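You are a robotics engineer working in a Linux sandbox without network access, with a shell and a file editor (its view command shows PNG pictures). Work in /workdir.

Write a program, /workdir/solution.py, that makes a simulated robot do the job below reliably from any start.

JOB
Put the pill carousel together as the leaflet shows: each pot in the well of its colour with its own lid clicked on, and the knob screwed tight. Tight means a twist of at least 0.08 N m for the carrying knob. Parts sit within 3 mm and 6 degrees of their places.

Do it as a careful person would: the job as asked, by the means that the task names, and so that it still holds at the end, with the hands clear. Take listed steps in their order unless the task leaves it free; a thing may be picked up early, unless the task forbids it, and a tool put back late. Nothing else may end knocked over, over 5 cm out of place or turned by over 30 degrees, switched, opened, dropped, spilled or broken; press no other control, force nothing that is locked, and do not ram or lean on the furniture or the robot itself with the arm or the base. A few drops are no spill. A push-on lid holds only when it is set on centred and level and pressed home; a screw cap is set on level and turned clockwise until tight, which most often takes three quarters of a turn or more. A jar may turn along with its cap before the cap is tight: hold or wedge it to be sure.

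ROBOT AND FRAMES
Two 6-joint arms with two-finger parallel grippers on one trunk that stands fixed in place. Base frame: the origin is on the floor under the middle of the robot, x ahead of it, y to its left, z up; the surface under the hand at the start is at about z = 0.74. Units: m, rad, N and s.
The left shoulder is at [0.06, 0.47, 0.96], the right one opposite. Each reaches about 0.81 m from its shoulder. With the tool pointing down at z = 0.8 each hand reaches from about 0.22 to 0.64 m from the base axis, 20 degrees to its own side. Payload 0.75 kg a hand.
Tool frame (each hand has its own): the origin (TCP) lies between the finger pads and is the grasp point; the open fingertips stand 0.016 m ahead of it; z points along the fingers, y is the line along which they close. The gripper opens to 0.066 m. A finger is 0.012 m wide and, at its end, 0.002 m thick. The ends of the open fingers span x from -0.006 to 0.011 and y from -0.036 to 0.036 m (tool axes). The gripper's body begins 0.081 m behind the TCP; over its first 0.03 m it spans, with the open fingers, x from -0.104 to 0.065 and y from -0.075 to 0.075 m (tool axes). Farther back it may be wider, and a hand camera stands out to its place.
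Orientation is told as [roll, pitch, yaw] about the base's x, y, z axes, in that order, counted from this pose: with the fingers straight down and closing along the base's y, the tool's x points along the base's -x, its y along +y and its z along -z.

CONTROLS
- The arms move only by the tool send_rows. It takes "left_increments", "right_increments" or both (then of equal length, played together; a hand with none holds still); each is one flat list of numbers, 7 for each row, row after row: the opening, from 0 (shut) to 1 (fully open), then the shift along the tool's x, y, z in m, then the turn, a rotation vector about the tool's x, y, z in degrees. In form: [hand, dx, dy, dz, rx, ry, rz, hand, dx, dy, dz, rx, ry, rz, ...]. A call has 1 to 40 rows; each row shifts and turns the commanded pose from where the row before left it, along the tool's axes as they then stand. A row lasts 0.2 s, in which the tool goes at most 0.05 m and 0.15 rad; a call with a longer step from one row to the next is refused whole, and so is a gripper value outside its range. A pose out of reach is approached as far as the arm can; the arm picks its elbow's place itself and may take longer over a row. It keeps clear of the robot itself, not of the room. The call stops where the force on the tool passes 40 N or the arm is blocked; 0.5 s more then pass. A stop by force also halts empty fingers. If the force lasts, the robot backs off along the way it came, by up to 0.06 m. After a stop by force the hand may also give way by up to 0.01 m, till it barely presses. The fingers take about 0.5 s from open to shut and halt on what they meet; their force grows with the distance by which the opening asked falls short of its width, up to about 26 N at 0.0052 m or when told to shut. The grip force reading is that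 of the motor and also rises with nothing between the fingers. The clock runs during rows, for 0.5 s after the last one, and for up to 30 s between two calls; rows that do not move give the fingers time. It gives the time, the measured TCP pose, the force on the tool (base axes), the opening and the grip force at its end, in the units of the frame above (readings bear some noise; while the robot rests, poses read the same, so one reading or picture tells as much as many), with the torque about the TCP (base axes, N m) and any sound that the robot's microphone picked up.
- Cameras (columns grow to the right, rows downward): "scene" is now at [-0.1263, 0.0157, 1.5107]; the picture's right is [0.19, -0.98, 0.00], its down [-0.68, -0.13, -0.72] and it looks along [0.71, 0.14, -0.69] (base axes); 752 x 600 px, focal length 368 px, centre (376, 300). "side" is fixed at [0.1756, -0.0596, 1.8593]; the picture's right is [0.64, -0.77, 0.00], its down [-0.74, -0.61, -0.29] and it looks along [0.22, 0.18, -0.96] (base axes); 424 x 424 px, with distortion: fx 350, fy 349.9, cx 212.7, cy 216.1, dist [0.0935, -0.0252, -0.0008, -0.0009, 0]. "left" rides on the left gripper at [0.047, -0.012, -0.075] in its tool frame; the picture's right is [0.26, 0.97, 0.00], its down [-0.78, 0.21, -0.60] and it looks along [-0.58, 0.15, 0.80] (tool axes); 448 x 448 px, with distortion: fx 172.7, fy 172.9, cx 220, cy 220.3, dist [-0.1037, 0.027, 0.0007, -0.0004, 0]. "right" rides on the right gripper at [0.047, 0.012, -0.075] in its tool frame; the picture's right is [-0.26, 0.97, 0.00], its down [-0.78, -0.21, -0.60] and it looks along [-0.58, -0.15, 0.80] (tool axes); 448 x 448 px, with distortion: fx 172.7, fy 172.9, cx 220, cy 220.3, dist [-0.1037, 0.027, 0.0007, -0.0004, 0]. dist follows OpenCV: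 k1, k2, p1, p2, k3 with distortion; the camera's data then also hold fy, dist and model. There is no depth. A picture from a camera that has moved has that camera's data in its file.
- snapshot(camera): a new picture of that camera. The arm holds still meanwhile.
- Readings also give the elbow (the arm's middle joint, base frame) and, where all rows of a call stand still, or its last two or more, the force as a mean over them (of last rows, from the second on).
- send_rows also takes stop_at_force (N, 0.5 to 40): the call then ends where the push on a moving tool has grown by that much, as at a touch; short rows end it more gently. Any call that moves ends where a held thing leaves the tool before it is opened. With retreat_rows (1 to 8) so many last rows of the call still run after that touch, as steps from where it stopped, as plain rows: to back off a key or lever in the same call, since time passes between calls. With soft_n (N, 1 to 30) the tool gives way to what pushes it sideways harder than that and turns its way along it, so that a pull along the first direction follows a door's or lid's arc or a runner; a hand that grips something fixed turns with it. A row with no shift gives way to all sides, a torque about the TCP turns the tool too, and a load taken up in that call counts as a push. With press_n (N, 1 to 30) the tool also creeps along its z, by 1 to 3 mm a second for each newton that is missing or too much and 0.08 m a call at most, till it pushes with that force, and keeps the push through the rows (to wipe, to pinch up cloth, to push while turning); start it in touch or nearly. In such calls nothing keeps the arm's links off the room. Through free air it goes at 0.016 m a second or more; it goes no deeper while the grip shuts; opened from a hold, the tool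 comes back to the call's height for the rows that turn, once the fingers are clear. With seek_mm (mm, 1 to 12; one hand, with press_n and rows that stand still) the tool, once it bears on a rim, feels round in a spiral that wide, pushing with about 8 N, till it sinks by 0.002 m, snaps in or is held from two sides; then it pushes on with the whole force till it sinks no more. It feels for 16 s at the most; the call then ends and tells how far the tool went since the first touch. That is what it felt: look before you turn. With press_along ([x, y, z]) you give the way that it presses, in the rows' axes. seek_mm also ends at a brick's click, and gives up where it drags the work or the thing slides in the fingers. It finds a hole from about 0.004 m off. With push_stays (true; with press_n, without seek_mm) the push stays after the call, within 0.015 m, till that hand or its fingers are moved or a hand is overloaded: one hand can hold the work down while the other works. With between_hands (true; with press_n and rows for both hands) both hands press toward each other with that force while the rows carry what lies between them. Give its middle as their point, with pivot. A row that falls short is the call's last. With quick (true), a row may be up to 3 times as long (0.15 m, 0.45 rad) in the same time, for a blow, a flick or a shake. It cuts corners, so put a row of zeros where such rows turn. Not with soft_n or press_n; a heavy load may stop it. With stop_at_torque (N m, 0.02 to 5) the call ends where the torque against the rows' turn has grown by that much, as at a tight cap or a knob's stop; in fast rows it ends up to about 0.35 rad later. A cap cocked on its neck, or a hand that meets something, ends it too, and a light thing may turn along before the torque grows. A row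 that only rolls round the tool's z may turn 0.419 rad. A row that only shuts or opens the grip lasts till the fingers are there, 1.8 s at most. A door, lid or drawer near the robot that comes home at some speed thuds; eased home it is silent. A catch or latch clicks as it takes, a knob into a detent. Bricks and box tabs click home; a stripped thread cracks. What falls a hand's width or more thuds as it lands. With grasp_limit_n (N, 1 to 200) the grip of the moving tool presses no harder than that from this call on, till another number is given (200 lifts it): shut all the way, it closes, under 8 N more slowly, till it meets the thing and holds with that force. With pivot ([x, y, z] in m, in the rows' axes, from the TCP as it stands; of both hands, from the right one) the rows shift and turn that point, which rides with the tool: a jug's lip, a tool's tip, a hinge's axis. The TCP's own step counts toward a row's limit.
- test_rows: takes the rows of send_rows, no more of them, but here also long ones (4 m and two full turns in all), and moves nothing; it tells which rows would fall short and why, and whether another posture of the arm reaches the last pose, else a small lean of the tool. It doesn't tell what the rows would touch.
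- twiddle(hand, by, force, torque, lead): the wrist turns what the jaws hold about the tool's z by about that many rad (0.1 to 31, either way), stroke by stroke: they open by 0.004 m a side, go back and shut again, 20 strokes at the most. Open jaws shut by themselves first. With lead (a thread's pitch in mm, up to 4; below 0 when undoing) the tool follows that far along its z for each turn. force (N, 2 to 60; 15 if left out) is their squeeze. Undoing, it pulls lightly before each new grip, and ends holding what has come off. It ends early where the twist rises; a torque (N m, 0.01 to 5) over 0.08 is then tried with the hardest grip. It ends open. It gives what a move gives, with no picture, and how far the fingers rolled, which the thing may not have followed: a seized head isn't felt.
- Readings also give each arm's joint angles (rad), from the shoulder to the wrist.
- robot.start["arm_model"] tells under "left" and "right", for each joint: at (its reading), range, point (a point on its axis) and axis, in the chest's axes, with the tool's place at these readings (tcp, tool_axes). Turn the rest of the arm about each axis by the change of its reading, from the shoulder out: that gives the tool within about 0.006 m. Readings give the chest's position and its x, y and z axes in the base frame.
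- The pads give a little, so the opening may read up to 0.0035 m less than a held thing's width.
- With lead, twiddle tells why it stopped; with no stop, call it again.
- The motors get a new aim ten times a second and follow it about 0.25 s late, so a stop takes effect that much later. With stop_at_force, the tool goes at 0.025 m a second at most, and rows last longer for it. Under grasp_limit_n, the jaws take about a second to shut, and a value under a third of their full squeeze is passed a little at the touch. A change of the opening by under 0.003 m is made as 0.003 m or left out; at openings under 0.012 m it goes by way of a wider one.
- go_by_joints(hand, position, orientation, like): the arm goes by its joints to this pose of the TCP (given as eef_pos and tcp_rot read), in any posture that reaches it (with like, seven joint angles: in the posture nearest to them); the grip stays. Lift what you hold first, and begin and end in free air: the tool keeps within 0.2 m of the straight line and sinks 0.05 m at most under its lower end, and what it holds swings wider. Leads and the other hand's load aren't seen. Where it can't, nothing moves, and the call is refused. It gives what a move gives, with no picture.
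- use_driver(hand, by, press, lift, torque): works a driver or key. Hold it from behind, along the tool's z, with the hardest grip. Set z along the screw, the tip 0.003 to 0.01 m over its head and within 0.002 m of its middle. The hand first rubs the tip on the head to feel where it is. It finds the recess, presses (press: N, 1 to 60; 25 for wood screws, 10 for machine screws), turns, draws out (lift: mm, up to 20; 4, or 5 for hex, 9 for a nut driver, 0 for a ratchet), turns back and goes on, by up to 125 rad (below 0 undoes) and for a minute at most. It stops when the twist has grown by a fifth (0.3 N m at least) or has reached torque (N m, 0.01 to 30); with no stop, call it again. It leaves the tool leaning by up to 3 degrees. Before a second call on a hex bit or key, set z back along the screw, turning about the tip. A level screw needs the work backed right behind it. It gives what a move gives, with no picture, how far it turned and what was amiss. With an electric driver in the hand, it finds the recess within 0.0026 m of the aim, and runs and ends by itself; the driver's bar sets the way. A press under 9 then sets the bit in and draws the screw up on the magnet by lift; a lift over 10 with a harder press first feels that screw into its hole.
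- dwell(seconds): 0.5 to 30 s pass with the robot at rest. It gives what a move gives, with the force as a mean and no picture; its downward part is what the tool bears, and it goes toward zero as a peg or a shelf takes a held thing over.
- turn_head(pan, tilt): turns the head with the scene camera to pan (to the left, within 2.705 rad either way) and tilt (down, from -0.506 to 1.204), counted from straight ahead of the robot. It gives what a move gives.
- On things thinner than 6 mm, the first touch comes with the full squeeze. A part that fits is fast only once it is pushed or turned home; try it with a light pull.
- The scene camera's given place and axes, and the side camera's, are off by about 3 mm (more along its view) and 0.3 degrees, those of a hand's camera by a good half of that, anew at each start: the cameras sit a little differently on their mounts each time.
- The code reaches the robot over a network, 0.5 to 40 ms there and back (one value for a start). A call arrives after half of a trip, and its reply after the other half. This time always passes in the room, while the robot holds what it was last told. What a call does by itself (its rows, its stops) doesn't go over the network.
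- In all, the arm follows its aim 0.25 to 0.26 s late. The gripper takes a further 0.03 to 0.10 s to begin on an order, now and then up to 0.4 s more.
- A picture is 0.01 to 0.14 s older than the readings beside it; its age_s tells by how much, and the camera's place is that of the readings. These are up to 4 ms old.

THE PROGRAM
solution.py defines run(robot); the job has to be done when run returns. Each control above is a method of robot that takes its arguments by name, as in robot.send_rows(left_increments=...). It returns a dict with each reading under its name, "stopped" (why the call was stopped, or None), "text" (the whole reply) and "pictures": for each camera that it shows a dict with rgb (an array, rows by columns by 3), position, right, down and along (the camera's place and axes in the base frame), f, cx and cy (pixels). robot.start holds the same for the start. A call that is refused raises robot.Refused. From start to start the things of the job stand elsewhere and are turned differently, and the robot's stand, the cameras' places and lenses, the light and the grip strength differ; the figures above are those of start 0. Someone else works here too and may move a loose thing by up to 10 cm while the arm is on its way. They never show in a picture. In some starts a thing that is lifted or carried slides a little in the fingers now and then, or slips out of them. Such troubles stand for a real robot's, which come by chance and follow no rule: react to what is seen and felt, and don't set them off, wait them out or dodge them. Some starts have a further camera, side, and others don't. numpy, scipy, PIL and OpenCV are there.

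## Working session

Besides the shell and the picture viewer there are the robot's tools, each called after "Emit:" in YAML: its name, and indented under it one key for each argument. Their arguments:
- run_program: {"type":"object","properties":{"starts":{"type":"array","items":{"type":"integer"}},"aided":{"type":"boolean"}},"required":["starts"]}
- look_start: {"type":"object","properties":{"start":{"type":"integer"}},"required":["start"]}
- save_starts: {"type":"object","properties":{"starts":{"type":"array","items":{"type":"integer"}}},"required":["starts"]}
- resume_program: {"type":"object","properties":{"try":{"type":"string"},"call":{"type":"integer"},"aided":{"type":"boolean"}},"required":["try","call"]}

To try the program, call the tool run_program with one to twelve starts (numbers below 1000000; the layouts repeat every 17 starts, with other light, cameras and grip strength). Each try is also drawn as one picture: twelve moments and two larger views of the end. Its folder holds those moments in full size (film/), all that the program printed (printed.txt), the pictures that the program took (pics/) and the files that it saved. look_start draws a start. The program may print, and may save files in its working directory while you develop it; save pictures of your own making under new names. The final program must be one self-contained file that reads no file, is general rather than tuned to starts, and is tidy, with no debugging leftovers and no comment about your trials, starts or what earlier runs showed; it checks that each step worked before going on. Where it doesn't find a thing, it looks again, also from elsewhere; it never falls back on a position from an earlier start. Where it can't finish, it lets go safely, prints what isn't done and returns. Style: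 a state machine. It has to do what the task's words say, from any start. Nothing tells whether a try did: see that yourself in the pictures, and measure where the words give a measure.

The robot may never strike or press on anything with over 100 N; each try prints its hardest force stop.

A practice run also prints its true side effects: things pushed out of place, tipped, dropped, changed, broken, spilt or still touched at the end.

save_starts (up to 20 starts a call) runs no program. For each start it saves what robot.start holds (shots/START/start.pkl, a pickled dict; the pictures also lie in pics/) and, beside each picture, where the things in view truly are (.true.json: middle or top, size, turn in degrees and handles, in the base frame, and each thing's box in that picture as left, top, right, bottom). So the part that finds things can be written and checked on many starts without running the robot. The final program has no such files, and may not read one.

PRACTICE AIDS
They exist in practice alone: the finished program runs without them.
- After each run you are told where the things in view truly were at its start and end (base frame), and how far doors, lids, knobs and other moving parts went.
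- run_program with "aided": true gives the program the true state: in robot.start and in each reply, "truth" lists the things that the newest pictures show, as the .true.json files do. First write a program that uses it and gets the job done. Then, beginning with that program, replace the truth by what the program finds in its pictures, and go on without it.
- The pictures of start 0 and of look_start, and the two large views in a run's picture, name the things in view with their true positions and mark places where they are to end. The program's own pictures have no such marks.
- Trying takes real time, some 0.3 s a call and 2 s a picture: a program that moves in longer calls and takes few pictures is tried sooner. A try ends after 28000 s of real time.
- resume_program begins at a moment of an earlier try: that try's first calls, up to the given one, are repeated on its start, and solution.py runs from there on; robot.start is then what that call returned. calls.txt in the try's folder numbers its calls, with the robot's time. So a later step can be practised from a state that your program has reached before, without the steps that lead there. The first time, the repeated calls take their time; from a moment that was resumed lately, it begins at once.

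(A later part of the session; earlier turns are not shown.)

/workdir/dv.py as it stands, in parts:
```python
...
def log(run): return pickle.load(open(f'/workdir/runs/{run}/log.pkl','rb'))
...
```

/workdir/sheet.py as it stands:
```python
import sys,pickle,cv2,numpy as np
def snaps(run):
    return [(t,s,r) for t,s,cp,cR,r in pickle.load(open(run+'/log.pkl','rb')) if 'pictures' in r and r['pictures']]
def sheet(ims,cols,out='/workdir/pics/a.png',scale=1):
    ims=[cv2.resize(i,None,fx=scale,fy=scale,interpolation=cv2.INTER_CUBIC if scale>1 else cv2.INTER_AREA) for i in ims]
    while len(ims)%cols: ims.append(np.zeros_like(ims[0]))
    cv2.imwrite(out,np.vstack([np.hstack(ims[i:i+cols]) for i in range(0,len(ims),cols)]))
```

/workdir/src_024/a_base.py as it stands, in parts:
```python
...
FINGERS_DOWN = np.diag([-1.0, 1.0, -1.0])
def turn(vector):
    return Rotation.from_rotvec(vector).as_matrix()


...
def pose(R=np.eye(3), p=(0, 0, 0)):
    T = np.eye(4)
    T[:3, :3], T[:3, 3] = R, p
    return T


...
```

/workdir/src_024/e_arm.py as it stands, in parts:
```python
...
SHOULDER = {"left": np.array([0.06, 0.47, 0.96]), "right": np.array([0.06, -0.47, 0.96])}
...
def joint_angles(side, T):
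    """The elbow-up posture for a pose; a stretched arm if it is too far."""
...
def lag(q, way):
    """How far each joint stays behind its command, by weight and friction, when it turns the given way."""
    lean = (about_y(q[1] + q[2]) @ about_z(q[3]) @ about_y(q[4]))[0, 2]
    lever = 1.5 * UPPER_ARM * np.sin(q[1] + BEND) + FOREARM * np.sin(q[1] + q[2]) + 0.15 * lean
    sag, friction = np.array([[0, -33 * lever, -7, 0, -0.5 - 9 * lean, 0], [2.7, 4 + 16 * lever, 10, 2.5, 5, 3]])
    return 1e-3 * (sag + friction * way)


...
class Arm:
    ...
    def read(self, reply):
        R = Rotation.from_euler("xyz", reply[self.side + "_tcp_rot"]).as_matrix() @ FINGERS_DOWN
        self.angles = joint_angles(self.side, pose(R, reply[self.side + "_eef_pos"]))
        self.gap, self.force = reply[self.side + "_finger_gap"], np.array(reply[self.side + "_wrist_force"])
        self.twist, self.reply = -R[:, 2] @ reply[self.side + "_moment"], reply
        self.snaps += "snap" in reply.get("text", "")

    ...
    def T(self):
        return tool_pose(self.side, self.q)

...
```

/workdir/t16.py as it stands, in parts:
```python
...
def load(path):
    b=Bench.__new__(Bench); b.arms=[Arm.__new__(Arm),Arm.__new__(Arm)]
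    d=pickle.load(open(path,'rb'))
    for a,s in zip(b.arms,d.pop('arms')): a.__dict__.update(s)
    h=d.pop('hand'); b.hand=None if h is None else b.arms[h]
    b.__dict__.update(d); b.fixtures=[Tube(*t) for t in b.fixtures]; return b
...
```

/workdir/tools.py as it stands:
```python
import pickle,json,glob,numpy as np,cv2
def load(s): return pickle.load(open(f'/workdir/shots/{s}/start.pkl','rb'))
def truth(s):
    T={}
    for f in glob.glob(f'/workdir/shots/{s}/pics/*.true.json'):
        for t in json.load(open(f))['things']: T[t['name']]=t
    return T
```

```bash
cd /workdir && python3 t33.py 023 025 2>&1 | tail -62 | cut -c1-220; cat dv.py | head -30; cat t48.py
```

```text
knob 32 ok 22 H [-1.2 -0.1  3.6] [0.6 0.4 1.1] D [ 0.2  0.3 -3.8] [0.7 0.5 0.4]
    023_start51 ('left', 0.0) [-1.2 -0.   2.3] [-0.5  0.3 -4.4]
    023_start53 ('left', 0.0) [-1.3  0.2  3.8] [ 0.5  0.3 -3.9]
    023_start54 ('left', 0.0) [-1.2 -0.4  2.9] [ 1.  -1.3  0.7]
    023_start54 ('left', 0.0) [-0.7 -0.9  5.3] [ 1.8  0.4 -3.7]
    023_start56 ('left', 0.0) [-1.2  0.2  3.6] [-0.2  0.7 -3.7]
    023_start58 ('left', 0.0) [-1.6  0.2  3.7] [ 0.5  0.3 -4.2]
    023_start63 ('right', 0.0) [-0.8  0.7  4.5] [ 0.2 -0.3 -4.5]
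    023_start64 ('left', 0.0) [-1.1  0.1  2.5] [ 0.1 -0.  -3.9]
    023_start65 ('left', 0.0) [-0.1 -0.2  4.4] [ 0.3  1.  -3.6]
    023_start67 ('left', 0.0) [-1.2 -0.8  3.5] [-1.1 -0.9 -0. ]
    023_start67 ('left', 0.0) [-0.5  0.2  4.4] [ 2.1  0.  -3.9]
    023_start76 ('left', 0.0) [-0.9  0.7  3.2] [-0.2  0.2 -3.6]
    023_start89 ('left', 0.0) [-0.9 -0.1  2.4] [ 0.2  0.3 -3.3]
    023_start91 ('left', 0.0) [-2.9  0.2  2.2] [ 0.4  0.2 -3.7]
    025_start170005 ('left', 0.0) [-1.6 -0.5  2.8] [ 0.4 -0.1 -4.3]
    025_start255001 ('left', 0.0) [-1.2  0.   6.4] [-0.1  0.3 -4.5]
    025_start340005 ('left', 0.0) [-2.1  0.1  3.3] [ 0.1  0.4 -3.9]
    025_start340008 ('left', 0.0) [-1.8  0.3  4.1] [ 0.3  0.5 -3. ]
    025_start425003 ('left', 0.0) [-1.5 -0.1  3.2] [-0.2  0.5 -2.8]
    025_start510012 ('right', 0.0) [-0.7 -0.6  2.8] [-0.7 -0.1 -4.8]
    025_start510013 ('left', 0.0) [-0.6 -0.1  4.4] [ 0.1  0.5 -3.3]
    025_start510014 ('left', 0.0) [-2.9 -0.6  2.1] [ 1.1 -0.8  0.8]
    025_start510014 ('left', 0.0) [-1.8 -0.1  4.5] [ 1.6 -0.7  0.2]
    025_start510014 ('left', 0.0) [-1.4  0.2  4.7] [2.1 1.5 0.7]
    025_start510014 ('left', 0.0) [-0.5  0.2  4.2] [1.6 0.2 0.7]
    025_start510014 ('left', 0.0) [-1.1 -0.4  3.4] [-0.8  0.6 -3.8]
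    025_start510015 ('left', 0.0) [-1.1  0.2  5.1] [ 0.   0.  -3.3]
    025_start510016 ('left', 0.0) [-1.6 -0.1  5.5] [ 0.3  1.1 -3.6]
    025_start595009 ('left', 0.0) [-1.2 -0.6  2.7] [-0.6  0.3 -3.6]
    025_start680005 ('left', 0.0) [-0.1 -0.9  4.5] [ 1.9 -1.2 -0.4]
    025_start680005 ('left', 0.0) [-1.3 -0.   2.4] [-0.2 -0.1 -0.2]
    025_start680005 ('left', 0.0) [-1.1 -0.4  2.7] [ 0.7 -1.7 -4.7]
lid [-1.7 -1.7 -1.8 -2.  -2.  -2.1 -2.2 -2.3 -2.4 -2.5 -2.9 -2.9 -3.  -3.2 -3.5 -3.7 -4.1 -6.1 -6.1 -6.2 -6.3 -6.4 -6.4 -6.5 -6.6 -6.6 -6.6 -6.6 -6.6 -6.6 -6.6 -6.6 -6.6 -6.6 -6.7 -6.7 -6.7 -6.8 -6.8
 -6.8 -6.8 -6.8 -6.8 -6.8 -6.8 -6.8 -6.8 -6.8 -6.9 -6.9 -6.9 -6.9 -6.9 -6.9 -6.9 -6.9 -6.9 -7.  -7.  -7. ]
pot [-5.2 -5.3 -5.3 -5.8 -6.2 -6.3 -6.4 -6.5 -6.6 -6.8 -6.8 -6.9 -6.9 -7.  -7.  -7.  -7.  -7.  -7.1 -7.1 -7.1 -7.2 -7.2 -7.2 -7.2 -7.2 -7.2 -7.2 -7.2 -7.2 -7.2 -7.3 -7.3 -7.3 -7.3 -7.3 -7.3 -7.3 -7.4
 -7.4 -7.4 -7.4 -7.5 -7.5 -7.5 -7.5 -7.5 -7.5 -7.5 -7.5 -7.5 -7.5 -7.5 -7.5 -7.5 -7.5 -7.5 -7.5 -7.6 -7.6]

023_start51 rL (-0.6 0.4) tL (-0.4 0.4) lL (-1.0 0.4) dL (-0.1 -0.6) sL (-0.6 0.0) kL (-0.5 0.3)
023_start53 rL (-0.7 0.4) tL (-1.0 0.3) lL (-0.2 -0.2) dL (-0.4 0.2) sL (-0.5 -0.0) kL (0.5 0.3)
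023_start54 rR (-0.9 -0.1) tL (-1.4 0.5) lR (-1.2 0.5) dL (-0.5 0.0) sL (-0.9 0.1) kL X kL (1.8 0.4)
023_start56 rL (-0.6 -0.8) tL (-0.8 0.2) lL (-0.7 0.1) dL (-0.6 1.1) sL (-1.1 0.4) kL (-0.2 0.7)
023_start58 rL (-0.6 -0.1) tL (-0.6 0.0) lL (0.9 -0.1) dL (0.8 -0.1) sL (-0.7 0.0) kL (0.5 0.3)
023_start63 rL (-1.1 0.5) tL (-1.2 0.5) lL (-0.7 -0.3) dL (0.2 0.1) sL (-0.3 0.2) kR (0.2 -0.3)
023_start64 rL (-0.2 0.3) tL (-0.2 -0.5) lL (-0.9 0.4) dL (-0.3 0.1) sL (-0.9 0.4) kL (0.1 -0.0)
023_start65 rL (-0.8 0.6) tL (-0.1 0.8) lL (-0.5 -0.5) dL (-0.4 -0.0) sL (0.7 0.1) kL (0.3 1.0)
023_start67 rL (-0.3 -0.2) tL (-1.0 0.5) lL (1.0 -0.2) dL (-0.5 -0.6) sL (-0.0 -0.6) kL X kL (2.1 0.0)
023_start76 rL (-1.5 -1.0) tL (-1.4 -0.1) lL (-0.3 -0.2) dL (-0.3 -0.5) sL (-0.7 0.3) kL (-0.2 0.2)
023_start89 rR (0.4 0.1) tL (-0.1 0.4) lL (-0.4 -0.2) dL (-0.2 0.2) sL (-0.6 0.1) kL (0.2 0.3)
023_start91 rL (-0.8 0.8) tL (-0.6 0.3) lL (-0.8 0.5) dL (0.2 0.1) sL (0.5 -0.1) kL (0.4 0.2)
025_start170005 rL (-1.4 -0.1) tL (-0.7 -0.2) lL (-0.1 0.5) dL (-1.3 0.0) sL (-0.7 0.1) kL (0.4 -0.1)
025_start255001 rL (-1.5 0.1) tL (-0.6 0.3) lL (-0.5 0.1) dL (-0.3 0.3) sL (-0.9 0.0) kL (-0.1 0.3)
025_start340005 rL (-1.4 0.5) tL (-1.4 -0.1) lL (-1.0 0.6) dL (-0.4 0.0) sL (-0.3 -0.6) kL (0.1 0.4)
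025_start340008 rL (-1.2 0.2) tL (-1.2 0.4) lL (-1.2 -0.5) dL (-0.6 0.2) sL (-0.2 0.2) kL (0.3 0.5)
025_start425003 rR (-1.2 -0.5) tL (0.4 0.6) lR (-0.2 -0.2) dL (0.2 0.5) sL (-1.0 0.0) kL (-0.2 0.5)
025_start510012 rL (-0.8 0.4) tL X tL (0.4 0.3) lL (-0.2 1.1) dL (0.2 0.1) sL (-0.2 0.3) kR (-0.7 -0.1)
025_start510013 rL (-0.4 0.0) tL (-0.4 -0.1) lL (-0.3 0.3) dL (0.1 0.3) sL (-0.5 -0.5) kL (0.1 0.5)
025_start510014 rL (-0.4 0.6) tL (-0.9 0.5) lL (-0.7 0.3) dL (0.4 0.6) sL (-0.5 0.5) kL X kL X kL X kL X kL (-0.8 0.6)
025_start510015 rL X rL (-0.3 0.7) tL (-1.0 -0.4) lL (-1.0 -0.7) dL (-0.8 -0.3) sL (-0.9 -0.2) kL (0.0 0.0)
025_start510016 rL (-0.8 0.3) tL (-0.2 0.3) lL (-0.7 0.1) dL (0.3 -0.7) sL (0.2 0.1) kL (0.3 1.1)
025_start595009 rL (-0.5 -1.0) tL (-1.2 0.1) lL (-1.5 -0.1) dL (-0.8 0.6) sL (-0.5 0.4) kL (-0.6 0.3)
025_start680005 rL (-0.6 -0.0) tL (-0.6 -0.0) lL (-1.0 -0.1) dL (-0.6 0.5) sL (-1.0 0.5) kL X kL X kL (0.7 -1.7)
import glob,pickle,sys,time
for f in sorted(glob.glob('/workdir/src/[a-z]_*.py')): exec(open(f).read())
from tools import *
from sheet import sheet
np.set_printoptions(suppress=True,linewidth=200,precision=1)
NM={'carousel foot':'foot','glide ring':'ring','carousel turntable':'turntable','dose dish':'dish'}
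def nm(n): return NM.get(n,n.replace(' pill pot',' pot').replace(' pot lid',' lid'))
def log(run): return pickle.load(open(f'/workdir/runs/{run}/log.pkl','rb'))
def bgr(v,g=.75): return np.ascontiguousarray((255*(np.asarray(v.rgb if hasattr(v,'rgb') else v['rgb'])[...,::-1]/255.)**g).astype(np.uint8))
def pics(L,cam): return [k['reply']['pictures'][cam] for t,k in L if t=='snapshot' and cam in k['reply']['pictures']]
exec(open('/workdir/rp.py').read())
run=sys.argv[1];t0,t1=float(sys.argv[2]),float(sys.argv[3])
for t,k in log(run):
    if 'args' in k and t0<=k['reply'].get('t',-1)<=t1:
        r=k['reply'];tr=r.get('truth') or [];tr=tr.get('things') if isinstance(tr,dict) else tr;tt={nm(x['name']):x for x in tr}
        print('%.1f'%r['t'],t[:9],np.array(r['left_eef_pos'])*1e3,'roll %.2f'%r['left_joint angles'][6],'F',np.array(r['left_wrist_force']),'M',r['left_moment'],r['left_finger_gap'],r['left_gripper_force'],[(tt[n]['centre'],tt[n]['tilt'],tt[n]['yaw']) for n in('foot',) if n in tt],'STOP' if r.get('stopped') else '')
```

```bash
cd /workdir && cat > t51.py <<'EOF'
# commanded vs measured joint angles per call
exec(open('/workdir/rp.py').read())
def calls(run):
    cmd={}
    for t,k in log(run):
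        if t=='start': last=k['reply']
        if 'args' not in k: continue
        r=k['reply'];a=k['args'];side=None;n=0
        if t=='go_by_joints':
            side=a['hand'];cmd[side]=pose(Rotation.from_euler('xyz',a['orientation']).as_matrix()@FINGERS_DOWN,a['position'])
        if t=='send_rows':
            side='left' if 'left_increments' in a else 'right';rows=np.reshape(a[side+'_increments'],(-1,7));n=len(rows)
            for w in rows: cmd[side]=cmd[side]@pose(turn(np.radians(w[4:])),w[1:4])
        m={s:pose(Rotation.from_euler('xyz',r[s+'_tcp_rot']).as_matrix()@FINGERS_DOWN,r[s+'_eef_pos']) for s in SHOULDER if s+'_tcp_rot' in r}
        yield dict(t=r.get('t'),kind=t,side=side,n=n,cmd=cmd.get(side),m=m,r=r)
if __name__=='__main__':
    run=sys.argv[1];t0,t1=float(sys.argv[2]),float(sys.argv[3]);side=sys.argv[4]
    for c in calls(run):
        if c['t'] and t0<=c['t']<=t1 and side in c['m']:
            q=joint_angles(side,c['m'][side]);s='%.1f %-5s %2d'%(c['t'],c['kind'][:5],c['n'])
            if c['side']==side: print(s,'cmd',joint_angles(side,c['cmd'])*1e3,'e',(joint_angles(side,c['cmd'])-q)*1e3,'p',c['m'][side][:3,3]*1e3,'F',np.array(c['r'][side+'_wrist_force']))
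            else: print(s,' '*110,'p',c['m'][side][:3,3]*1e3)
EOF
grep -n "=== fit \(long\|dish\|short\|knob\)\|hover" runs/025_start340005/dev.txt | tail -9; python3 t51.py 025_start340005 730 830 left | cut -c1-200
```

```text
363:[695.5] hover [-1.64  1.19  2.06]
381:[717.2] === fit long column
385:[722.9] hover [-1.53  0.17  2.92]
399:[740.0] === fit dish
403:[747.0] hover [-1.13 -0.42  5.46]
418:[761.6] === fit short column
422:[767.7] hover [-1.13 -0.8   2.62]
437:[787.2] === fit knob
442:[799.5] hover [-2.14  0.14  3.32]
730.7 send_  9 cmd [-797.8  399.8 1414.   -17.5 1171.9  -29.2] e [  2.7 -36.7 -11.   -4.1   5.4   6.9] p [400.3 115.7 922.1] F [ 1.2 -1.1 -5.3]
734.7 send_ 15 cmd [-304.9  186.6 2343.6  -22.8  495.6  -24. ] e [ -1.4   2.6   3.7  -2.7 -11.7  -3.3] p [354.9 375.6 800.9] F [ 1.  -1.   4.7]
736.1 send_  4 cmd [-306.5  267.1 2355.4  -24.3  404.   -22.5] e [-2.5 -2.5  5.  -0.2 -7.3 -4.8] p [354.5 375.6 774.6] F [ 1.1 -1.1  4. ]
737.4 send_  4 cmd [-306.5  318.9 2356.7  -22.2  351.4  -23.8] e [ -2.9  -6.1   3.2   5.8  -3.2 -10.8] p [353.6 376.  758.2] F [-0.2 -0.2  4.5]
738.7 send_  3 cmd [-306.5  318.9 2356.7  -22.2  351.4  -23.8] e [-1.5 -6.2  2.8 -7.3 -2.7  7. ] p [353.6 376.5 758.1] F [0.3 1.  6.7]
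740.0 send_  4 cmd [-306.5  229.9 2343.1  -22.2  425.8  -23.8] e [  0.2 -25.8 -10.3  -4.5   6.7   2.4] p [354.  375.4 778.2] F [ 2.2 -0.7 -6.8]
744.8 send_ 20 cmd [-797.6  454.5 1439.4  -19.6 1125.1  -35.1] e [ -3.  -11.7  -2.1  -1.4  -5.2   0.6] p [402.5 116.4 903.3] F [-5.3  6.4 -0.3]
746.1 send_  3 cmd [-797.6  462.1 1478.   -19.6 1081.8  -28.7] e [ -1.7  -8.3   9.7  -1.  -14.3   4.6] p [400.9 117.1 893.8] F [ 1.9 -0.7  3.7]
747.0 send_  2 cmd [-797.6  462.1 1478.   -19.6 1080.   -28.1] e [ -1.5  -8.4   8.1  -1.  -15.5   5.2] p [400.6 117.3 893.3] F [ 0.3 -1.4  3.7]
748.7 send_  6 cmd [-797.8  479.9 1500.5  -19.5 1039.8  -26.4] e [ -1.9  -7.5   9.   -2.7 -12.4   4.9] p [401.4 117.2 879.5] F [ 2.7 -2.3  4.2]
750.2 send_  5 cmd [-798.2  522.1 1533.9  -18.1  961.7  -28.1] e [-3.  -2.5  1.3  0.1 -3.1 -4.5] p [401.8 117.2 851.1] F [ 2.3 -2.1  3.5]
751.5 send_  3 cmd [-798.2  522.1 1533.9  -18.1  961.7  -28.1] e [-0.2 -3.4 -5.2 -6.1 -1.8  1.9] p [400.1 118.4 848.8] F [ 1.1 -1.5  3. ]
753.2 send_  6 cmd [-798.2  417.6 1464.6  -18.1 1102.1  -25. ] e [  0.5 -34.  -15.1  -1.5   4.4   4.8] p [398.4 118.3 899.5] F [ 1.1 -0.5 -6. ]
757.2 send_ 15 cmd [-425.   110.  2486.5  -22.4  530.   -23.7] e [ -0.5   4.1   2.5  -1.8 -12.3   1.2] p [287.4 364.9 796.8] F [0.4 0.  3.9]
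759.0 send_  6 cmd [-418.8  252.8 2503.4  -22.4  370.4  -17.5] e [-1.  -1.1  4.4 -4.5 -8.1  3.6] p [287.2 367.7 758. ] F [ 3.8 -0.4  4.1]
760.3 send_  3 cmd [-418.8  252.8 2503.4  -22.4  370.4  -17.5] e [  1.   -1.1   0.7 -15.7  -0.5  17.1] p [287.1 368.1 757.6] F [3.2 0.  8. ]
761.6 send_  4 cmd [-418.8  151.4 2490.   -10.7  455.8  -28.7] e [ -0.7 -16.7 -13.7  -5.8   9.    6. ] p [288.1 368.2 778.6] F [-0.2  0.6 -8.5]
766.4 send_ 20 cmd [-799.3  522.7 1317.8  -18.4 1273.7  -35.2] e [ -1.4  -3.7 -16.2  -2.1   4.1  -0.1] p [401.6 115.3 903.9] F [-7.3  6.3 -0.5]
767.7 send_  3 cmd [-799.3  530.4 1362.4  -18.4 1224.3  -28. ] e [-1.3 -7.4  3.8 -1.9 -8.4  1.6] p [401.2 115.6 891.3] F [ 1.5 -0.9  4.2]
769.2 send_  5 cmd [-798.9  545.6 1382.   -13.1 1188.9  -34.4] e [-1.3 -9.3  6.   3.5 -7.3 -5.9] p [401.9 115.2 878. ] F [ 1.2 -1.2  4. ]
770.3 send_  3 cmd [-799.6  566.9 1399.1  -14.5 1150.1  -30.7] e [-2.3 -8.1  5.9  0.1 -6.9 -0.3] p [402.8 115.1 863.4] F [ 0.8 -0.8  7.6]
772.5 send_  3 cmd [-799.6  566.9 1399.1  -14.5 1150.1  -30.7] e [-2.3 -7.8  6.1  0.1 -7.4 -0.3] p [402.8 115.1 863.6] F [ 0.9 -0.5  0.2]
774.0 send_  5 cmd [-799.6  492.5 1320.4  -14.5 1269.4  -30.7] e [ -2.4 -31.3 -17.    1.6   8.5  -1.4] p [402.5 114.9 904.2] F [ 1.3 -1.1 -5.4]
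779.9 send_ 24 cmd [-1021.3   790.7  1214.9   -23.7  1115.8  1175.6] e [ -0.4 -11.    7.   -4.3  -8.8   1.2] p [334.2  16.  798.4] F [ 0.5 -0.5  3.1]
781.8 send_  7 cmd [-1015.7   863.7  1229.5   -24.2  1027.8  1175.6] e [  4.1  -9.9   4.8  -5.3 -12.9   3.8] p [333.8  18.2 755.9] F [-2.7  4.7  7.3]
782.7 send_  2 cmd [-1015.7   863.7  1229.5    -8.5  1025.   1164.9] e [  7.3  -9.3   3.3   1.1 -13.7   3.1] p [333.7  18.2 755.8] F [-5.2  6.7  7.2]
783.6 send_  2 cmd [-1015.    863.7  1211.4   -24.4  1026.1  1177.3] e [  0.6 -12.7  -2.   -4.3 -12.9   0.8] p [337.5  16.1 757.4] F [-6.3  9.   3.6]
784.5 send_  2 cmd [-1015.    863.7  1211.4   -26.8  1056.6  1177.3] e [  0.8 -12.3  -3.9  -6.5   8.3   0.9] p [336.1  18.1 757.1] F [ 2.1 -2.5  0.5]
785.9 send_  3 cmd [-1015.    863.7  1211.4   -26.8  1056.6  1177.3] e [  0.6 -12.5  -4.3  -3.6   0.2   0.2] p [334.8  19.4 756.9] F [-2.6  4.7  2.6]
787.2 send_  4 cmd [-1015.    803.1  1203.    -26.8  1102.3  1177.3] e [  0.5 -41.7  -9.1  -4.3   1.1   0.3] p [334.   20.8 774.5] F [ 0.8 -1.5 -6.7]
794.5 send_ 27 cmd [-787.3  477.6 1357.6  -41.3 1259.7  -18.1] e [  3.8 -37.2   3.2  -2.8  -4.8   0.4] p [398.1 117.6 903.8] F [ 9.2 -9.5 -2.1]
795.8 send_  3 cmd [-785.8  524.  1371.7  -34.3 1228.2  -14.2] e [  2.9 -13.6   9.   -1.7  -7.4   4.8] p [401.1 117.9 890.3] F [-0.4 -1.1  4.4]
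796.7 send_  2 cmd [-785.8  524.  1371.7  -38.6 1246.7  -15. ] e [  0.3 -14.1   4.9  -1.5   1.7  -1.8] p [399.2 120.4 888.9] F [-2.2  1.4  1.3]
797.6 send_  2 cmd [-789.   498.7 1371.7  -38.6 1230.1  -15.9] e [ -3.6 -39.2   3.8  -1.6  -3.1  -3.7] p [400.9 119.2 888.7] F [ 7.5 -8.4 -1.8]
798.5 send_  2 cmd [-790.   496.5 1371.7  -38.6 1241.3  -17.4] e [ -3.1 -37.4  -2.8  -6.8   6.8  -2. ] p [399.7 120.8 888.7] F [ 5.5 -4.  -3.7]
799.5 send_  2 cmd [-790.4  495.8 1358.9  -39.3 1242.5  -17.4] e [ -2.  -36.9  -9.1  -4.4   0.4   0.8] p [399.1 119.5 891.2] F [ 0.3  0.8 -5.6]
801.0 send_  5 cmd [-790.9  536.2 1391.1  -40.4 1198.7  -14.3] e [ -3.3  -4.2  11.   -4.4 -12.6   1.6] p [400.7 118.3 884. ] F [ 4.8 -4.  12.2]
804.9 send_ 15 cmd [-793.4  526.4 1383.5  -22.6 1208.6 2750. ] e [  0.3 -13.2   0.   -0.9   6.3   4.8] p [401.  117.5 883.4] F [ 4.7 -5.3  0.8]
806.6 send_  3 cmd [-793.4  526.4 1383.5  -22.6 1208.6 2750. ] e [  0.5 -12.3  -1.8  -1.7   9.1   3.2] p [401.1 117.5 883.3] F [ 4.5 -4.8  0.6]
810.1 send_ 15 cmd [ -794.1   522.   1374.    -22.6  1209.1 -2750. ] e [  0.9 -17.5  -4.6  -4.3  -4.2  -3.4] p [400.5 118.  884.8] F [-2.7  2.5 -1.2]
811.5 send_  3 cmd [ -794.1   522.   1374.    -22.6  1209.1 -2750. ] e [  1.5 -17.5  -4.7  -4.3  -4.    2.2] p [400.3 117.8 884.8] F [-1.5  1.2 -0.8]
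820.6 send_ 29 cmd [-794.2  530.6 1381.9  -23.9 1207.1 2750. ] e [  1.5 -10.1   0.7  -7.   -1.5  12.6] p [400.5 117.9 883.5] F [-3.1  4.5  1.1]
821.9 send_  3 cmd [-794.2  530.6 1381.9  -23.9 1207.1 2750. ] e [  1.3 -11.2   2.3  -6.1  -3.8  10.1] p [400.4 117.9 883.4] F [-0.7  1.8  1.8]
825.4 send_ 15 cmd [ -793.8   524.4  1377.4   -23.9  1204.3 -2750. ] e [  2.  -16.9  -1.4  -3.4   0.9   2.4] p [401.2 116.2 883.9] F [ 2.5 -3.4  0.9]
826.4 send_  2 cmd [ -793.8   531.7  1388.    -23.9  1208.4 -2750. ] e [  1.4 -10.    0.3  -1.7   5.1   9.1] p [399.3 118.1 881.2] F [ 0.8 -0.9  2.2]
827.7 send_  3 cmd [ -793.8   531.7  1388.    -23.9  1208.4 -2750. ] e [ -0.6 -10.   -4.2  -5.2   6.6   8.4] p [399.7 120.  879.9] F [-2.5  3.7 -0.3]
```

```bash
cd /workdir && cat > t52.py <<'EOF'
# per run: string of settle counts (runs of 0.9 s calls), from calls.txt
import sys,glob,re
for d in sorted(sum([glob.glob(f'runs/{a}*') for a in sys.argv[1:]],[])):
    L=[l.split() for l in open(d+'/calls.txt') if re.match(r'\d+ [\d.]+ s',l)]
    t=0;out='';n=0
    for l in L:
        dt=float(l[1])-t;t=float(l[1])
        if l[3]=='send_rows' and dt<1.02: n+=1
        else:
            if n: out+=str(min(n,9));n=0
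            if l[3]=='snapshot' and not out.endswith('.'): out+='.'
    print(d[5:].ljust(17),out)
EOF
python3 t52.py 024 025_start340005 025_start680005 025_start170005 025_start510014
```

```text
024_start340000   .1.1.2.2.21.1.4.4.2.1.1.1.1.2.1.1.1.2.2.1.4.2.3.1.4.4.4.4.1.
024_start340001   .3.4.3.1.1.2.4.4.12.1.1.1.4.2.4.4.1.1.4.4.1.2.1.3.1.1.
024_start340002   .3.1.1.3.2.2.2.4.1.4.4.4.4.1.2.2.1.4.4.1.2.4.2.3.1.4.2.1.3.3.
024_start340003   .4.4.1.4.3.1.1.3.3.4.4.2.1.1.3.3.3.4.4.1.2.2.3.4.3.2.4.2.2.1.2.1.2.1.2.4.3.1.2.1.1.3.
024_start340004   .4.4.3.1.1.2.1.1.1.2.1.1.3.1.2.4.4.4.2.3.1.1.1.
024_start340005   .4.2.4.3.4.1.4.2.3.1.1.3.4.4.1.4.34.2.2.3.2.1.4.2.4.3.3.4.4.4.4.4.4.4.4.4.4.4.4.44.4.4.4.4.4.4.4.4.4.4.4.3.4.3.3.4.4.4.4.4.4.4.4.4.4.4.4.4.4.4.4.
024_start340006   .1.2.1.4.4.2.3.1.1.2.1.1.4.21.3.4.3.1.1.1.1.1.4.1.2.1.1.1.1.
024_start340007   .4.1.3.3.3.4.3.4.2.2.2.2.2.3.2.3.1.3.2.4.1.4.2.4.
024_start340008   .3.2.3.1.3.4.4.1.4.2.4.3.4.2.3.3.1.1.1.3.2.4.1.1.4.2.1.2.
024_start340009   .2.4.2.3.3.1.2.1.4.4.4.3.3.2.4.1.3.4.4.2.3.2.1.4.1.4.2.1.2.3.11.
024_start340010   .1.4.1.4.1.4.3.1.1.1.4.1.4.1.3.1.1.4.1.3.3.4.2.1.4.2.4.21.1.3.1.
024_start340011   .11.1.2.3.4.2.4.4.2.1.4.2.3.1.4.1.4.2.3.1.4.1.3.2.1.1.1.2.2.2.4.
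025_start170005   .1.2.1.4.4.4.1.4.4.2.3.2.2.3.4.3.2.1.1.4.1.1.1.3.2.1.1.1.
025_start340005   .2.2.4.4.2.4.1.4.13.2.1.3.4.4.4.1.1.3.1.2.4.2.2.2.4.1.4.1.1.1.4.4.1.3.4.1.1.2.
025_start510014   .2.4.1.1.2.2.3.1.3.1.3.1.4.1.4.4.4.3.4.3.4.2.4.2.1.1.3.1.1.4.1.1.
025_start680005   .1.3.33.1.4.1.1.3.2.1.2.4.3.3.1.1.41.2.1.1.4.2.4.1.3.1.1.2.4.1.1.2.2.1.4.
```

```bash
cd /workdir && python3 - <<'EOF'
import re,glob
d='runs/024_start340005'
L=[l.split() for l in open(d+'/calls.txt') if re.match(r'\d+ [\d.]+ s',l)]
pics=sorted(f.split('/')[-1][:-4] for f in glob.glob(d+'/pics/*.png') if not f.split('/')[-1].startswith('000'))
k=0;t=0;out=[]
for l in L:
    dt=float(l[1])-t;t=float(l[1])
    if l[3]=='snapshot': s='[%s:%s]'%(l[0],pics[k]);k+=1
    elif l[3]=='send_rows': s='%.1f'%dt
    else: s='<%s %s>'%(l[0],l[3])
    if int(l[0])<565: out.append(s)
print(' '.join(out))
print(open(d+'/calls.txt').read()[:300])
EOF
grep -h ">>" runs/01[5-9]_*/dev.txt runs/02*/dev.txt | sed 's/^\[[0-9.]*\] *//' | sed 's/-\?[0-9.]\+/N/g' | cut -c1-250 | sort | uniq -c | sort -rn | head -20
```

```text
<1 go_by_joints> <2 go_by_joints> 4.5 5.3 <5 turn_head> [6:008_scene] 5.9 [8:011_left] 3.5 [10:013_left] 4.2 [12:016_left] 2.6 [14:018_left] 3.3 [16:021_left] 5.8 4.7 [19:025_right] 3.5 [21:028_right] 4.2 [23:030_right] 2.5 [25:033_right] 3.3 [27:035_right] 10.3 [29:038_scene] 6.9 [31:041_left] 1.9 1.4 1.3 [35:045_left] 3.8 [37:048_left] 1.4 1.3 1.7 2.6 [42:054_left] 3.0 0.9 0.9 0.9 0.9 1.3 4.8 <50 go_by_joints> 1.3 1.9 [53:067_left] 3.4 [55:070_left] 1.3 1.1 1.3 1.3 [60:075_left] [61:076_scene] 4.1 [63:078_left] 1.2 0.9 0.9 1.5 2.7 1.3 2.3 [71:088_left] 5.0 [73:091_left] 2.0 0.9 1.0 0.9 0.9 1.3 1.3 [81:100_left] [82:101_scene] 5.6 [84:103_left] 1.3 0.9 0.9 0.9 1.7 3.1 1.3 2.6 [93:114_left] 5.9 [95:117_left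] 1.4 1.1 1.3 5.6 1.1 1.5 [102:125_left] 5.5 5.0 [105:129_right] 1.9 1.3 1.4 [109:133_right] [110:134_scene] 4.0 [112:136_right] 1.9 0.9 0.9 0.9 0.9 1.7 3.0 2.2 1.5 [122:147_right] 4.5 [124:150_right] 2.0 0.9 1.3 1.3 [129:155_right] [130:156_scene] 3.9 [132:158_right] 1.9 0.9 0.9 0.9 0.9 1.5 1.8 1.5 [141:168_right] 7.5 5.7 [144:172_left] 1.4 1.3 1.3 7.2 1.3 1.5 [151:180_left] 5.1 [153:182_left] 1.9 0.9 0.9 1.4 1.3 [159:188_left] [160:189_scene] 5.7 [162:191_left] 1.7 0.9 0.9 0.9 1.7 1.3 1.5 [170:200_left] 5.2 6.7 [173:203_right] 2.0 1.5 1.3 [177:208_right] 5.7 [179:210_right] 1.4 1.8 1.7 8.0 5.5 [185:217_left] 1.4 1.3 1.4 3.1 1.1 1.5 [192:224_left] 5.1 6.2 [195:228_right] 1.9 1.3 1.3 [199:232_right] [200:233_scene] 3.3 [202:235_right] 1.6 1.8 1.7 1.6 [207:240_right] 7.5 5.7 [210:244_left] 1.5 1.3 1.3 7.1 2.3 1.5 [217:251_left] 7.5 [219:254_left] 2.0 0.9 1.3 1.3 [224:259_left] [225:260_scene] 6.3 [227:262_left] 1.7 0.9 1.5 1.4 1.5 [233:268_left] 5.2 6.5 [236:272_right] 2.0 1.3 1.3 [240:276_right] [241:277_scene] 3.9 [243:279_right] 1.7 1.1 0.9 0.9 0.9 1.5 2.0 1.5 [252:288_right] 5.5 [254:290_right] 2.0 0.9 0.9 0.9 0.9 1.3 1.3 [262:299_right] [263:300_scene] 5.3 [265:302_right] 1.6 0.9 1.0 0.9 0.9 1.7 3.0 1.5 1.5 [275:312_right] 5.5 [277:314_right] 1.8 0.9 1.3 1.3 [282:320_right] [283:321_scene] 4.9 [285:323_right] 1.9 0.9 0.9 0.9 1.0 1.7 6.5 <293 go_by_joints> 1.5 <295 go_by_joints> 1.4 1.5 [298:336_right] 7.7 4.9 [301:340_left] 1.5 0.9 0.9 0.9 1.3 0.9 0.9 0.9 1.0 1.3 3.1 1.1 1.5 [315:354_left] 5.6 5.5 [318:358_right] 1.8 0.9 0.9 1.3 1.4 [324:364_right] [325:365_scene] 3.2 [327:367_right] 1.7 0.9 0.9 1.7 1.5 <333 go_by_joints> 3.0 1.7 1.5 [337:377_right] 4.6 [339:379_right] 1.7 0.9 1.0 0.9 1.3 1.3 [346:386_right] [347:387_scene] 3.5 [349:389_right] 1.7 0.9 0.9 1.5 1.5 <355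 go_by_joints> 3.2 1.5 1.5 [359:399_right] 5.6 [361:401_right] 1.8 0.9 1.3 1.3 [366:406_right] [367:407_scene] 3.3 [369:409_right] 1.7 1.5 2.1 <373 go_by_joints> 1.5 <375 go_by_joints> 3.2 1.7 1.5 [379:419_right] 3.4 [381:421_right] 1.8 1.3 1.3 [385:425_right] [386:426_scene] 2.7 [388:428_right] 1.9 0.9 0.9 0.9 0.9 1.7 1.5 <396 go_by_joints> 3.2 2.1 1.5 [400:440_right] 3.6 [402:442_right] 1.7 1.0 0.9 1.1 1.3 1.3 [409:449_right] [410:450_scene] 3.5 [412:452_right] 1.7 0.9 0.9 0.9 0.9 1.9 1.5 <420 go_by_joints> 3.0 2.1 1.5 [424:464_right] 5.8 [426:466_right] 1.7 1.3 1.4 [430:470_right] [431:471_scene] 4.1 [433:473_right] 1.7 0.9 0.9 0.9 1.5 1.5 <440 go_by_joints> 1.1 1.5 [443:483_right] 6.8 3.9 [446:486_left] 2.2 0.9 1.0 0.9 1.3 1.3 [453:493_left] [454:494_scene] 4.3 [456:496_left] 1.4 0.9 0.9 0.9 0.9 1.7 1.5 [464:504_left] 1.3 0.9 0.9 0.9 0.9 2.0 2.7 1.3 2.3 [474:514_left] 4.0 [476:516_left] 1.4 0.9 0.9 0.9 0.9 1.4 1.3 1.3 [485:525_left] [486:526_scene] 4.8 [488:528_left] 1.3 1.0 0.9 0.9 0.9 1.9 1.5 [496:536_left] 1.4 0.9 0.9 0.9 0.9 2.0 1.5 [504:544_left] 1.5 0.9 0.9 0.9 0.9 [510:550_scene] 1.5 [512:552_left] 1.4 0.9 0.9 0.9 0.9 1.9 1.5 [520:560_left] 1.6 0.9 0.9 0.9 0.9 1.9 1.5 [528:568_left] 1.4 0.9 0.9 0.9 0.9 1.9 1.5 [536:576_left] 1.5 1.0 0.9 0.9 0.9 1.9 1.5 [544:584_left] 1.4 0.9 0.9 0.9 0.9 [550:590_scene] 1.5 [552:592_left] 1.4 0.9 0.9 0.9 0.9 4.4 [559:599_left] 1.5 1.4 1.3 4.7 [564:604_scene]
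1 0.8 s go_by_joints
2 1.5 s go_by_joints
3 6.0 s send_rows
4 11.3 s send_rows
5 12.4 s turn_head
6 12.4 s snapshot
7 18.3 s send_rows
8 18.3 s snapshot
9 21.8 s send_rows
10 21.8 s snapshot
11 26.0 s send_rows
12 26.0 s snapshot
13 28.6 s send_rows
14 28.6 s snapshot
15 31.9 s send_rows
16 31.9 s s
    476 >> send_rows None ['heard: snap']
    152 >> send_rows stopped in row N (left hand): the torque grew by the amount asked; the commanded pose is now the measured one ['stopped in row N (left hand): the torque grew by the amount asked; the commanded pose is now the measured one']
     81 >> send_rows None ['stops so far: N, the hardest at N N']
     37 >> send_rows stopped in row N (right hand): it sank and bears again, or is held from two sides; the commanded pose is now the measured one ['the right tool went since the first touch: [N, N, N]', 'stopped in row N (right hand): it sank and bears agai
     15 >> send_rows stopped in row N (left hand): it sank and bears again, or is held from two sides; the commanded pose is now the measured one ['the left tool went since the first touch: [N, N, N]', 'stopped in row N (left hand): it sank and bears again, 
     15 >> send_rows None ['the left tool went since the first touch: [N, N, N]']
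      6 >> send_rows stopped in row N (right hand): the torque grew by the amount asked; the commanded pose is now the measured one ['stopped in row N (right hand): the torque grew by the amount asked; the commanded pose is now the measured one']
      5 >> send_rows stopped in row N (right hand): it sank and bears again, or is held from two sides; the commanded pose is now the measured one ['the right tool went since the first touch: [N, N, N]', 'heard: snap', 'stopped in row N (right hand): it sank
      5 >> send_rows None ['the right tool went since the first touch: [N, N, N]']
      4 >> go_by_joints None ['stops so far: N, the hardest at N N']
      3 >> send_rows None ["right hand out of reach, approached as far as the arm can: row N (row N: the arm can't take that pose from this posture; short by N m and N rad)"]
      2 >> send_rows stopped in row N (left hand): the torque grew by the amount asked; the commanded pose is now the measured one ['stops so far: N, the hardest at N N', 'stopped in row N (left hand): the torque grew by the amount asked; the commanded pose 
      2 >> send_rows stopped in row N (left hand): the held thing left the tool; the commanded pose is now the measured one ['stopped in row N (left hand): the held thing left the tool; the commanded pose is now the measured one']
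      2 >> send_rows None ['heard: thud']
      2 >> send_rows None ["right hand out of reach, approached as far as the arm can: row N (row N: the arm would meet the robot's body; short by N m and N rad)"]
      2 >> send_rows None ["left hand out of reach, approached as far as the arm can: row N (row N: the arm can't take that pose from this posture; short by N m and N rad)"]
      1 >> turn_head None ['stops so far: N, the hardest at N N']
      1 >> send_rows stopped in row N (right hand): the held thing left the tool; the commanded pose is now the measured one ['stopped in row N (right hand): the held thing left the tool; the commanded pose is now the measured one']
      1 >> send_rows stopped in row N (right hand): it sank and bears again, or is held from two sides; the commanded pose is now the measured one ['right hand out of reach, approached as far as the arm can: row N (row N: joint N at its end (N is at the shou
      1 >> send_rows stopped in row N (left hand): the force on the tool passed its limit at N N (the readings are from after the stop); the commanded pose is now the measured one ['stops so far: N, the hardest at N N', 'stopped in row N (left hand): the for
```

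```bash
cd /workdir && cat > t53.py <<'EOF'
exec(open('/workdir/t51.py').read().split("if __name__")[0])
for run in sys.argv[1:]:
    print('=====',run)
    seg={'left':[],'right':[]};prev=None;cm={}
    def flush(side):
        if len(seg[side])>5: print('    ',side,'n',len(seg[side]),'mean resid',np.median(seg[side],0)*1e3)
        seg[side]=[]
    for c in calls(run):
        s=c['side']
        if s:
            o='left' if s=='right' else 'right'
            q=joint_angles(s,c['m'][s]);qc=joint_angles(s,c['cmd'])
            if c['kind']=='send_rows' and not c['r'].get('stopped') and c['n']>=10 and s in cm and np.all(abs(qc-cm[s])[1:3]>0.0):
                pass
            if c['kind']=='send_rows' and not c['r'].get('stopped') and s in cm and c['n']>=3 and c['m'][s][2,3]>0.775:
                way=np.sign(qc-cm[s])*(abs(qc-cm[s])>0.004)
                if c['n']<10 and way[1]!=0: seg[s].append(qc-q-lag(q,0.9*way))
            cm[s]=qc
            if c['r'].get('stopped') or c['kind']=='go_by_joints':
                if c['r'].get('stopped'): flush(o)
                dq=(joint_angles(o,c['m'][o])-joint_angles(o,prev[o]))*1e3 if prev else 0
                if c['t']<700: print('%.1f'%c['t'],s,c['kind'],'STOP' if c['r'].get('stopped') else '','other moved',dq,'other e',(cm[o]-joint_angles(o,c['m'][o]))*1e3 if o in cm else '')
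        if c['m']: prev=c['m']
    flush('left');flush('right')
EOF
grep -c "sank" runs/025*/dev.txt; python3 t53.py 025_start340005 025_start680005 025_start510014 | cut -c1-170
```

```text
runs/025_start170005/dev.txt:1
runs/025_start255001/dev.txt:2
runs/025_start340005/dev.txt:1
runs/025_start340008/dev.txt:0
runs/025_start425003/dev.txt:0
runs/025_start510012/dev.txt:1
runs/025_start510013/dev.txt:1
runs/025_start510014/dev.txt:0
runs/025_start510015/dev.txt:0
runs/025_start510016/dev.txt:0
runs/025_start595009/dev.txt:0
runs/025_start680005/dev.txt:0
===== 025_start340005
0.8 left go_by_joints  other moved 0 other e 
1.5 right go_by_joints  other moved [0. 0. 0. 0. 0. 0.] other e [  0.1 -14.2  -8.4   1.3   1.5   0.2]
101.9 left go_by_joints  other moved [-0.2 -0.3  0.2 -0.   0.1 -0.2] other e [ -1.9  -2.6 -13.3   2.7   3.9  -0.9]
526.0 right go_by_joints  other moved [0. 0. 0. 0. 0. 0.] other e [ 4.7 -5.6 -5.6 -0.  -0.8  4.4]
     left n 33 mean resid [ 1.2 -0.9  0.7 -1.2  0.   0.9]
552.9 right send_rows STOP other moved [0. 0. 0. 0. 0. 0.] other e [ 4.7 -4.2 -6.1 -0.1  0.2  4.5]
553.6 right go_by_joints  other moved [0. 0. 0. 0. 0. 0.] other e [ 4.7 -4.2 -6.1 -0.1  0.2  4.5]
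555.9 right go_by_joints  other moved [0. 0. 0. 0. 0. 0.] other e [ 4.7 -4.2 -6.1 -0.1  0.2  4.5]
586.3 right go_by_joints  other moved [0. 0. 0. 0. 0. 0.] other e [ 4.5 -3.9 -6.  -0.1 -0.2  4.3]
616.8 right go_by_joints  other moved [0. 0. 0. 0. 0. 0.] other e [ 4.5 -3.9 -6.  -0.1 -0.2  4.3]
641.4 right go_by_joints  other moved [0. 0. 0. 0. 0. 0.] other e [ 4.5 -3.9 -6.  -0.1 -0.2  4.3]
669.6 right go_by_joints  other moved [0. 0. 0. 0. 0. 0.] other e [ 4.5 -3.9 -6.  -0.1 -0.2  4.3]
699.3 right go_by_joints  other moved [0. 0. 0. 0. 0. 0.] other e [ 4.5 -3.9 -6.  -0.1 -0.2  4.3]
     right n 57 mean resid [-1.   4.  -2.7  1.8  4.3 -0.6]
     left n 25 mean resid [-0.7 -0.7  3.9 -1.7  0.5  4.2]
===== 025_start680005
0.8 left go_by_joints  other moved 0 other e 
1.5 right go_by_joints  other moved [ 0.  -0.  -0.3  0.   0.3 -0. ] other e [  0.2 -14.1  -7.    2.1  -1.5   0.1]
100.3 left go_by_joints  other moved [0. 0. 0. 0. 0. 0.] other e [-11.   -8.4  -7.    3.4  -0.7  -8.2]
523.7 right go_by_joints  other moved [0. 0. 0. 0. 0. 0.] other e [ 3.9 -6.3 -7.6 -3.6  2.6  4.9]
580.9 right go_by_joints  other moved [0. 0. 0. 0. 0. 0.] other e [  2.2 -17.3  -4.4   1.    5.4   1.5]
606.7 right go_by_joints  other moved [-0.4 -0.2  0.1  0.   0.  -0.4] other e [  2.7 -15.5  -5.2  -1.    4.3   2.2]
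633.8 right go_by_joints  other moved [0. 0. 0. 0. 0. 0.] other e [  2.5 -15.1  -4.8  -1.    3.5   2. ]
657.5 right go_by_joints  other moved [0. 0. 0. 0. 0. 0.] other e [  1.6 -13.4  -5.6  -0.1   4.6   0.9]
686.1 right go_by_joints  other moved [0. 0. 0. 0. 0. 0.] other e [  1.6 -13.4  -5.6  -0.1   4.6   0.9]
     right n 60 mean resid [-0.1  1.8 -0.6  0.2  2.5  1.1]
     left n 66 mean resid [-1.7  1.2 -0.9  0.6  0.6 -2.3]
===== 025_start510014
0.8 left go_by_joints  other moved 0 other e 
1.5 right go_by_joints  other moved [ 0.   0.  -0.  -1.  -1.7 -1.1] other e [  0.7 -17.9  -7.2   0.8  -2.3   0.8]
104.1 left go_by_joints  other moved [0. 0. 0. 0. 0. 0.] other e [ -3.5 -11.4  -7.1   1.1  -2.7  -0.1]
391.9 right go_by_joints  other moved [0. 0. 0. 0. 0. 0.] other e [ 0.7 -1.6 -4.4 -0.6 -4.2  0.2]
449.1 right go_by_joints  other moved [0. 0. 0. 0. 0. 0.] other e [ 4.1 -8.1 -4.  -1.7 -3.4  3.7]
478.1 right go_by_joints  other moved [0. 0. 0. 0. 0. 0.] other e [ 3.3 -5.5 -5.4 -1.6 -2.6  1.9]
507.8 right go_by_joints  other moved [0. 0. 0. 0. 0. 0.] other e [ 4.3 -5.3 -4.9 -3.6 -3.3  5.1]
535.5 right go_by_joints  other moved [0. 0. 0. 0. 0. 0.] other e [ 4.1 -3.6 -6.3 -3.5 -1.6  4.9]
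562.4 right go_by_joints  other moved [0. 0. 0. 0. 0. 0.] other e [ 4.1 -3.6 -6.  -3.5 -2.   4.9]
593.4 right go_by_joints  other moved [0. 0. 0. 0. 0. 0.] other e [ 4.1 -3.6 -6.  -3.5 -2.   4.9]
     right n 66 mean resid [ 0.5  1.8  0.3 -2.8  4.   1.2]
     left n 46 mean resid [-0.3 -1.6  3.7  0.2 -1.5  1.4]
```

```bash
cd /workdir && cat > t54.py <<'EOF'
exec(open('/workdir/t51.py').read().split("if __name__")[0])
import os
out={}
for d in sorted(sum([glob.glob(f'runs/{a}_*') for a in sys.argv[1:]],[])):
    run=d[5:]
    C=[]
    for c in calls(run):
        C.append(dict(t=c['t'],kind=c['kind'],side=c['side'],n=c['n'],cmd=None if c['cmd'] is None else joint_angles(c['side'],c['cmd']),
            q={s:joint_angles(s,T) for s,T in c['m'].items()},p={s:T[:3,3] for s,T in c['m'].items()},stopped=c['r'].get('stopped'),
            F={s:c['r'].get(s+'_wrist_force') for s in c['m']},text=[l for l in c['r']['text'].split('\n') if l and not l.startswith(("t:", "left_", "right_", "chest", "head pan", "left joints", "right joints"))]))
    out[run]=C
pickle.dump(out,open('cache/calls.pkl','wb'))
EOF
time python3 t54.py 019 023 025
cat > t55.py <<'EOF'
exec(open('/workdir/dv.py').read())
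D=pickle.load(open('cache/calls.pkl','rb'))
X=[];Y=[]
for run,C in D.items():
    cm={};seg={'left':[[None,[]]],'right':[[None,[]]]}
    for c in C:
        s=c['side']
        if not s: continue
        o='left' if s=='right' else 'right';q=c['q'][s];qc=c['cmd']
        if c['kind']=='send_rows' and not c['stopped'] and s in cm and 3<=c['n']<10 and c['p'][s][2]>0.775:
            way=np.sign(qc-cm[s])*(abs(qc-cm[s])>0.004)
            if way[1]!=0: seg[s][-1][1].append(qc-q-lag(q,0.9*way))
        cm[s]=qc
        if c['stopped'] and 'sank' in c['stopped']: seg[o].append([cm[o]-c['q'][o],[]])
        if c['kind']=='go_by_joints': seg[s].append([None,[]])
    for s in seg:
        base=[r for e,rs in seg[s] if e is None for r in rs]
        for e,rs in seg[s]:
            if e is not None and len(rs)>5:
                ch=np.median(rs,0)-np.median(base,0);print(run,s,'e',e*1e3,'change',ch*1e3,len(rs))
EOF
python3 t55.py
```

```text
019_start30 left e [ 3.6 -7.4 -9.5 -1.6  2.   1.7] change [ 2.8 -1.9 -4.8 -1.   5.3  1.9] 16
019_start32 left e [-4.2 -7.1 -6.6  2.9 -2.9 -2.4] change [-1.1  7.2  0.4  8.8  0.9 -2. ] 7
019_start35 left e [ 2.  -6.8 -7.8  1.8  3.5  2.7] change [-3.9 -4.   8.9 -0.5 -1.7 -3.2] 17
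019_start44 left e [ 2.2 -7.3 -7.  -2.9  0.6 -0.3] change [ 0.7  2.5 -3.7  0.2  3.3  0.4] 6
019_start72 left e [ 6.6 -9.8 -4.6 -2.4  1.8  8.7] change [-1.6 -9.5 12.8 -6.4 -2.  -1. ] 16
023_start51 left e [  3.2  -7.4 -11.7  -3.5   3.4   1.2] change [ 0.9 -5.5 -4.3  1.8  3.7 -2. ] 20
023_start53 left e [  2.2  -3.5 -13.5  -0.3   5.7   3.1] change [-2.1  0.  -4.1 -0.4  3.2 -2.5] 17
023_start56 left e [  4.1   5.3 -11.3  -2.2   1.2   2.5] change [ 3.3 -0.4 -0.5 -6.4  0.9  2.7] 19
023_start58 left e [ 2.6 -8.9 -7.3 -2.6  1.1  1.5] change [-1.4 -0.2  2.6  1.9  1.5 -5.1] 17
023_start89 left e [ 3.6 -3.3 -9.  -1.9  2.1  1.8] change [ 2.4 -2.3  0.4 -6.2  0.7  0.5] 13
023_start91 left e [  1.9 -10.    1.9   0.8  -7.9  -2.9] change [ 4.3  0.7  7.   5.  -6.9 -6.6] 16
025_start170005 left e [  4.4  -1.  -10.2  -1.9   0.4   3. ] change [ 5.2 -1.  -1.3 -0.1 -0.3  2.8] 15
025_start255001 left e [  4.1 -11.6   3.2  -8.9  -6.8   5.9] change [-4.4  1.  -7.   2.1  0.8 -6.9] 17
025_start340005 left e [ 4.7 -4.2 -6.1 -0.1  0.2  4.5] change [-2.3 -0.3  3.6 -0.8 -3.9  0.4] 17
025_start510012 left e [ 5.1 -2.3 -9.3 -2.5 -0.8  2.1] change [ 1.2 -0.8  1.6  1.6  3.4  0.8] 15
025_start510013 left e [ 6.3 -9.2 -7.8 -5.9  2.6  3.1] change [ 1.4 -5.8 -8.3  1.6  6.5 -3.3] 17
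real	0m9.812s
user	0m7.077s
sys	0m2.648s
```

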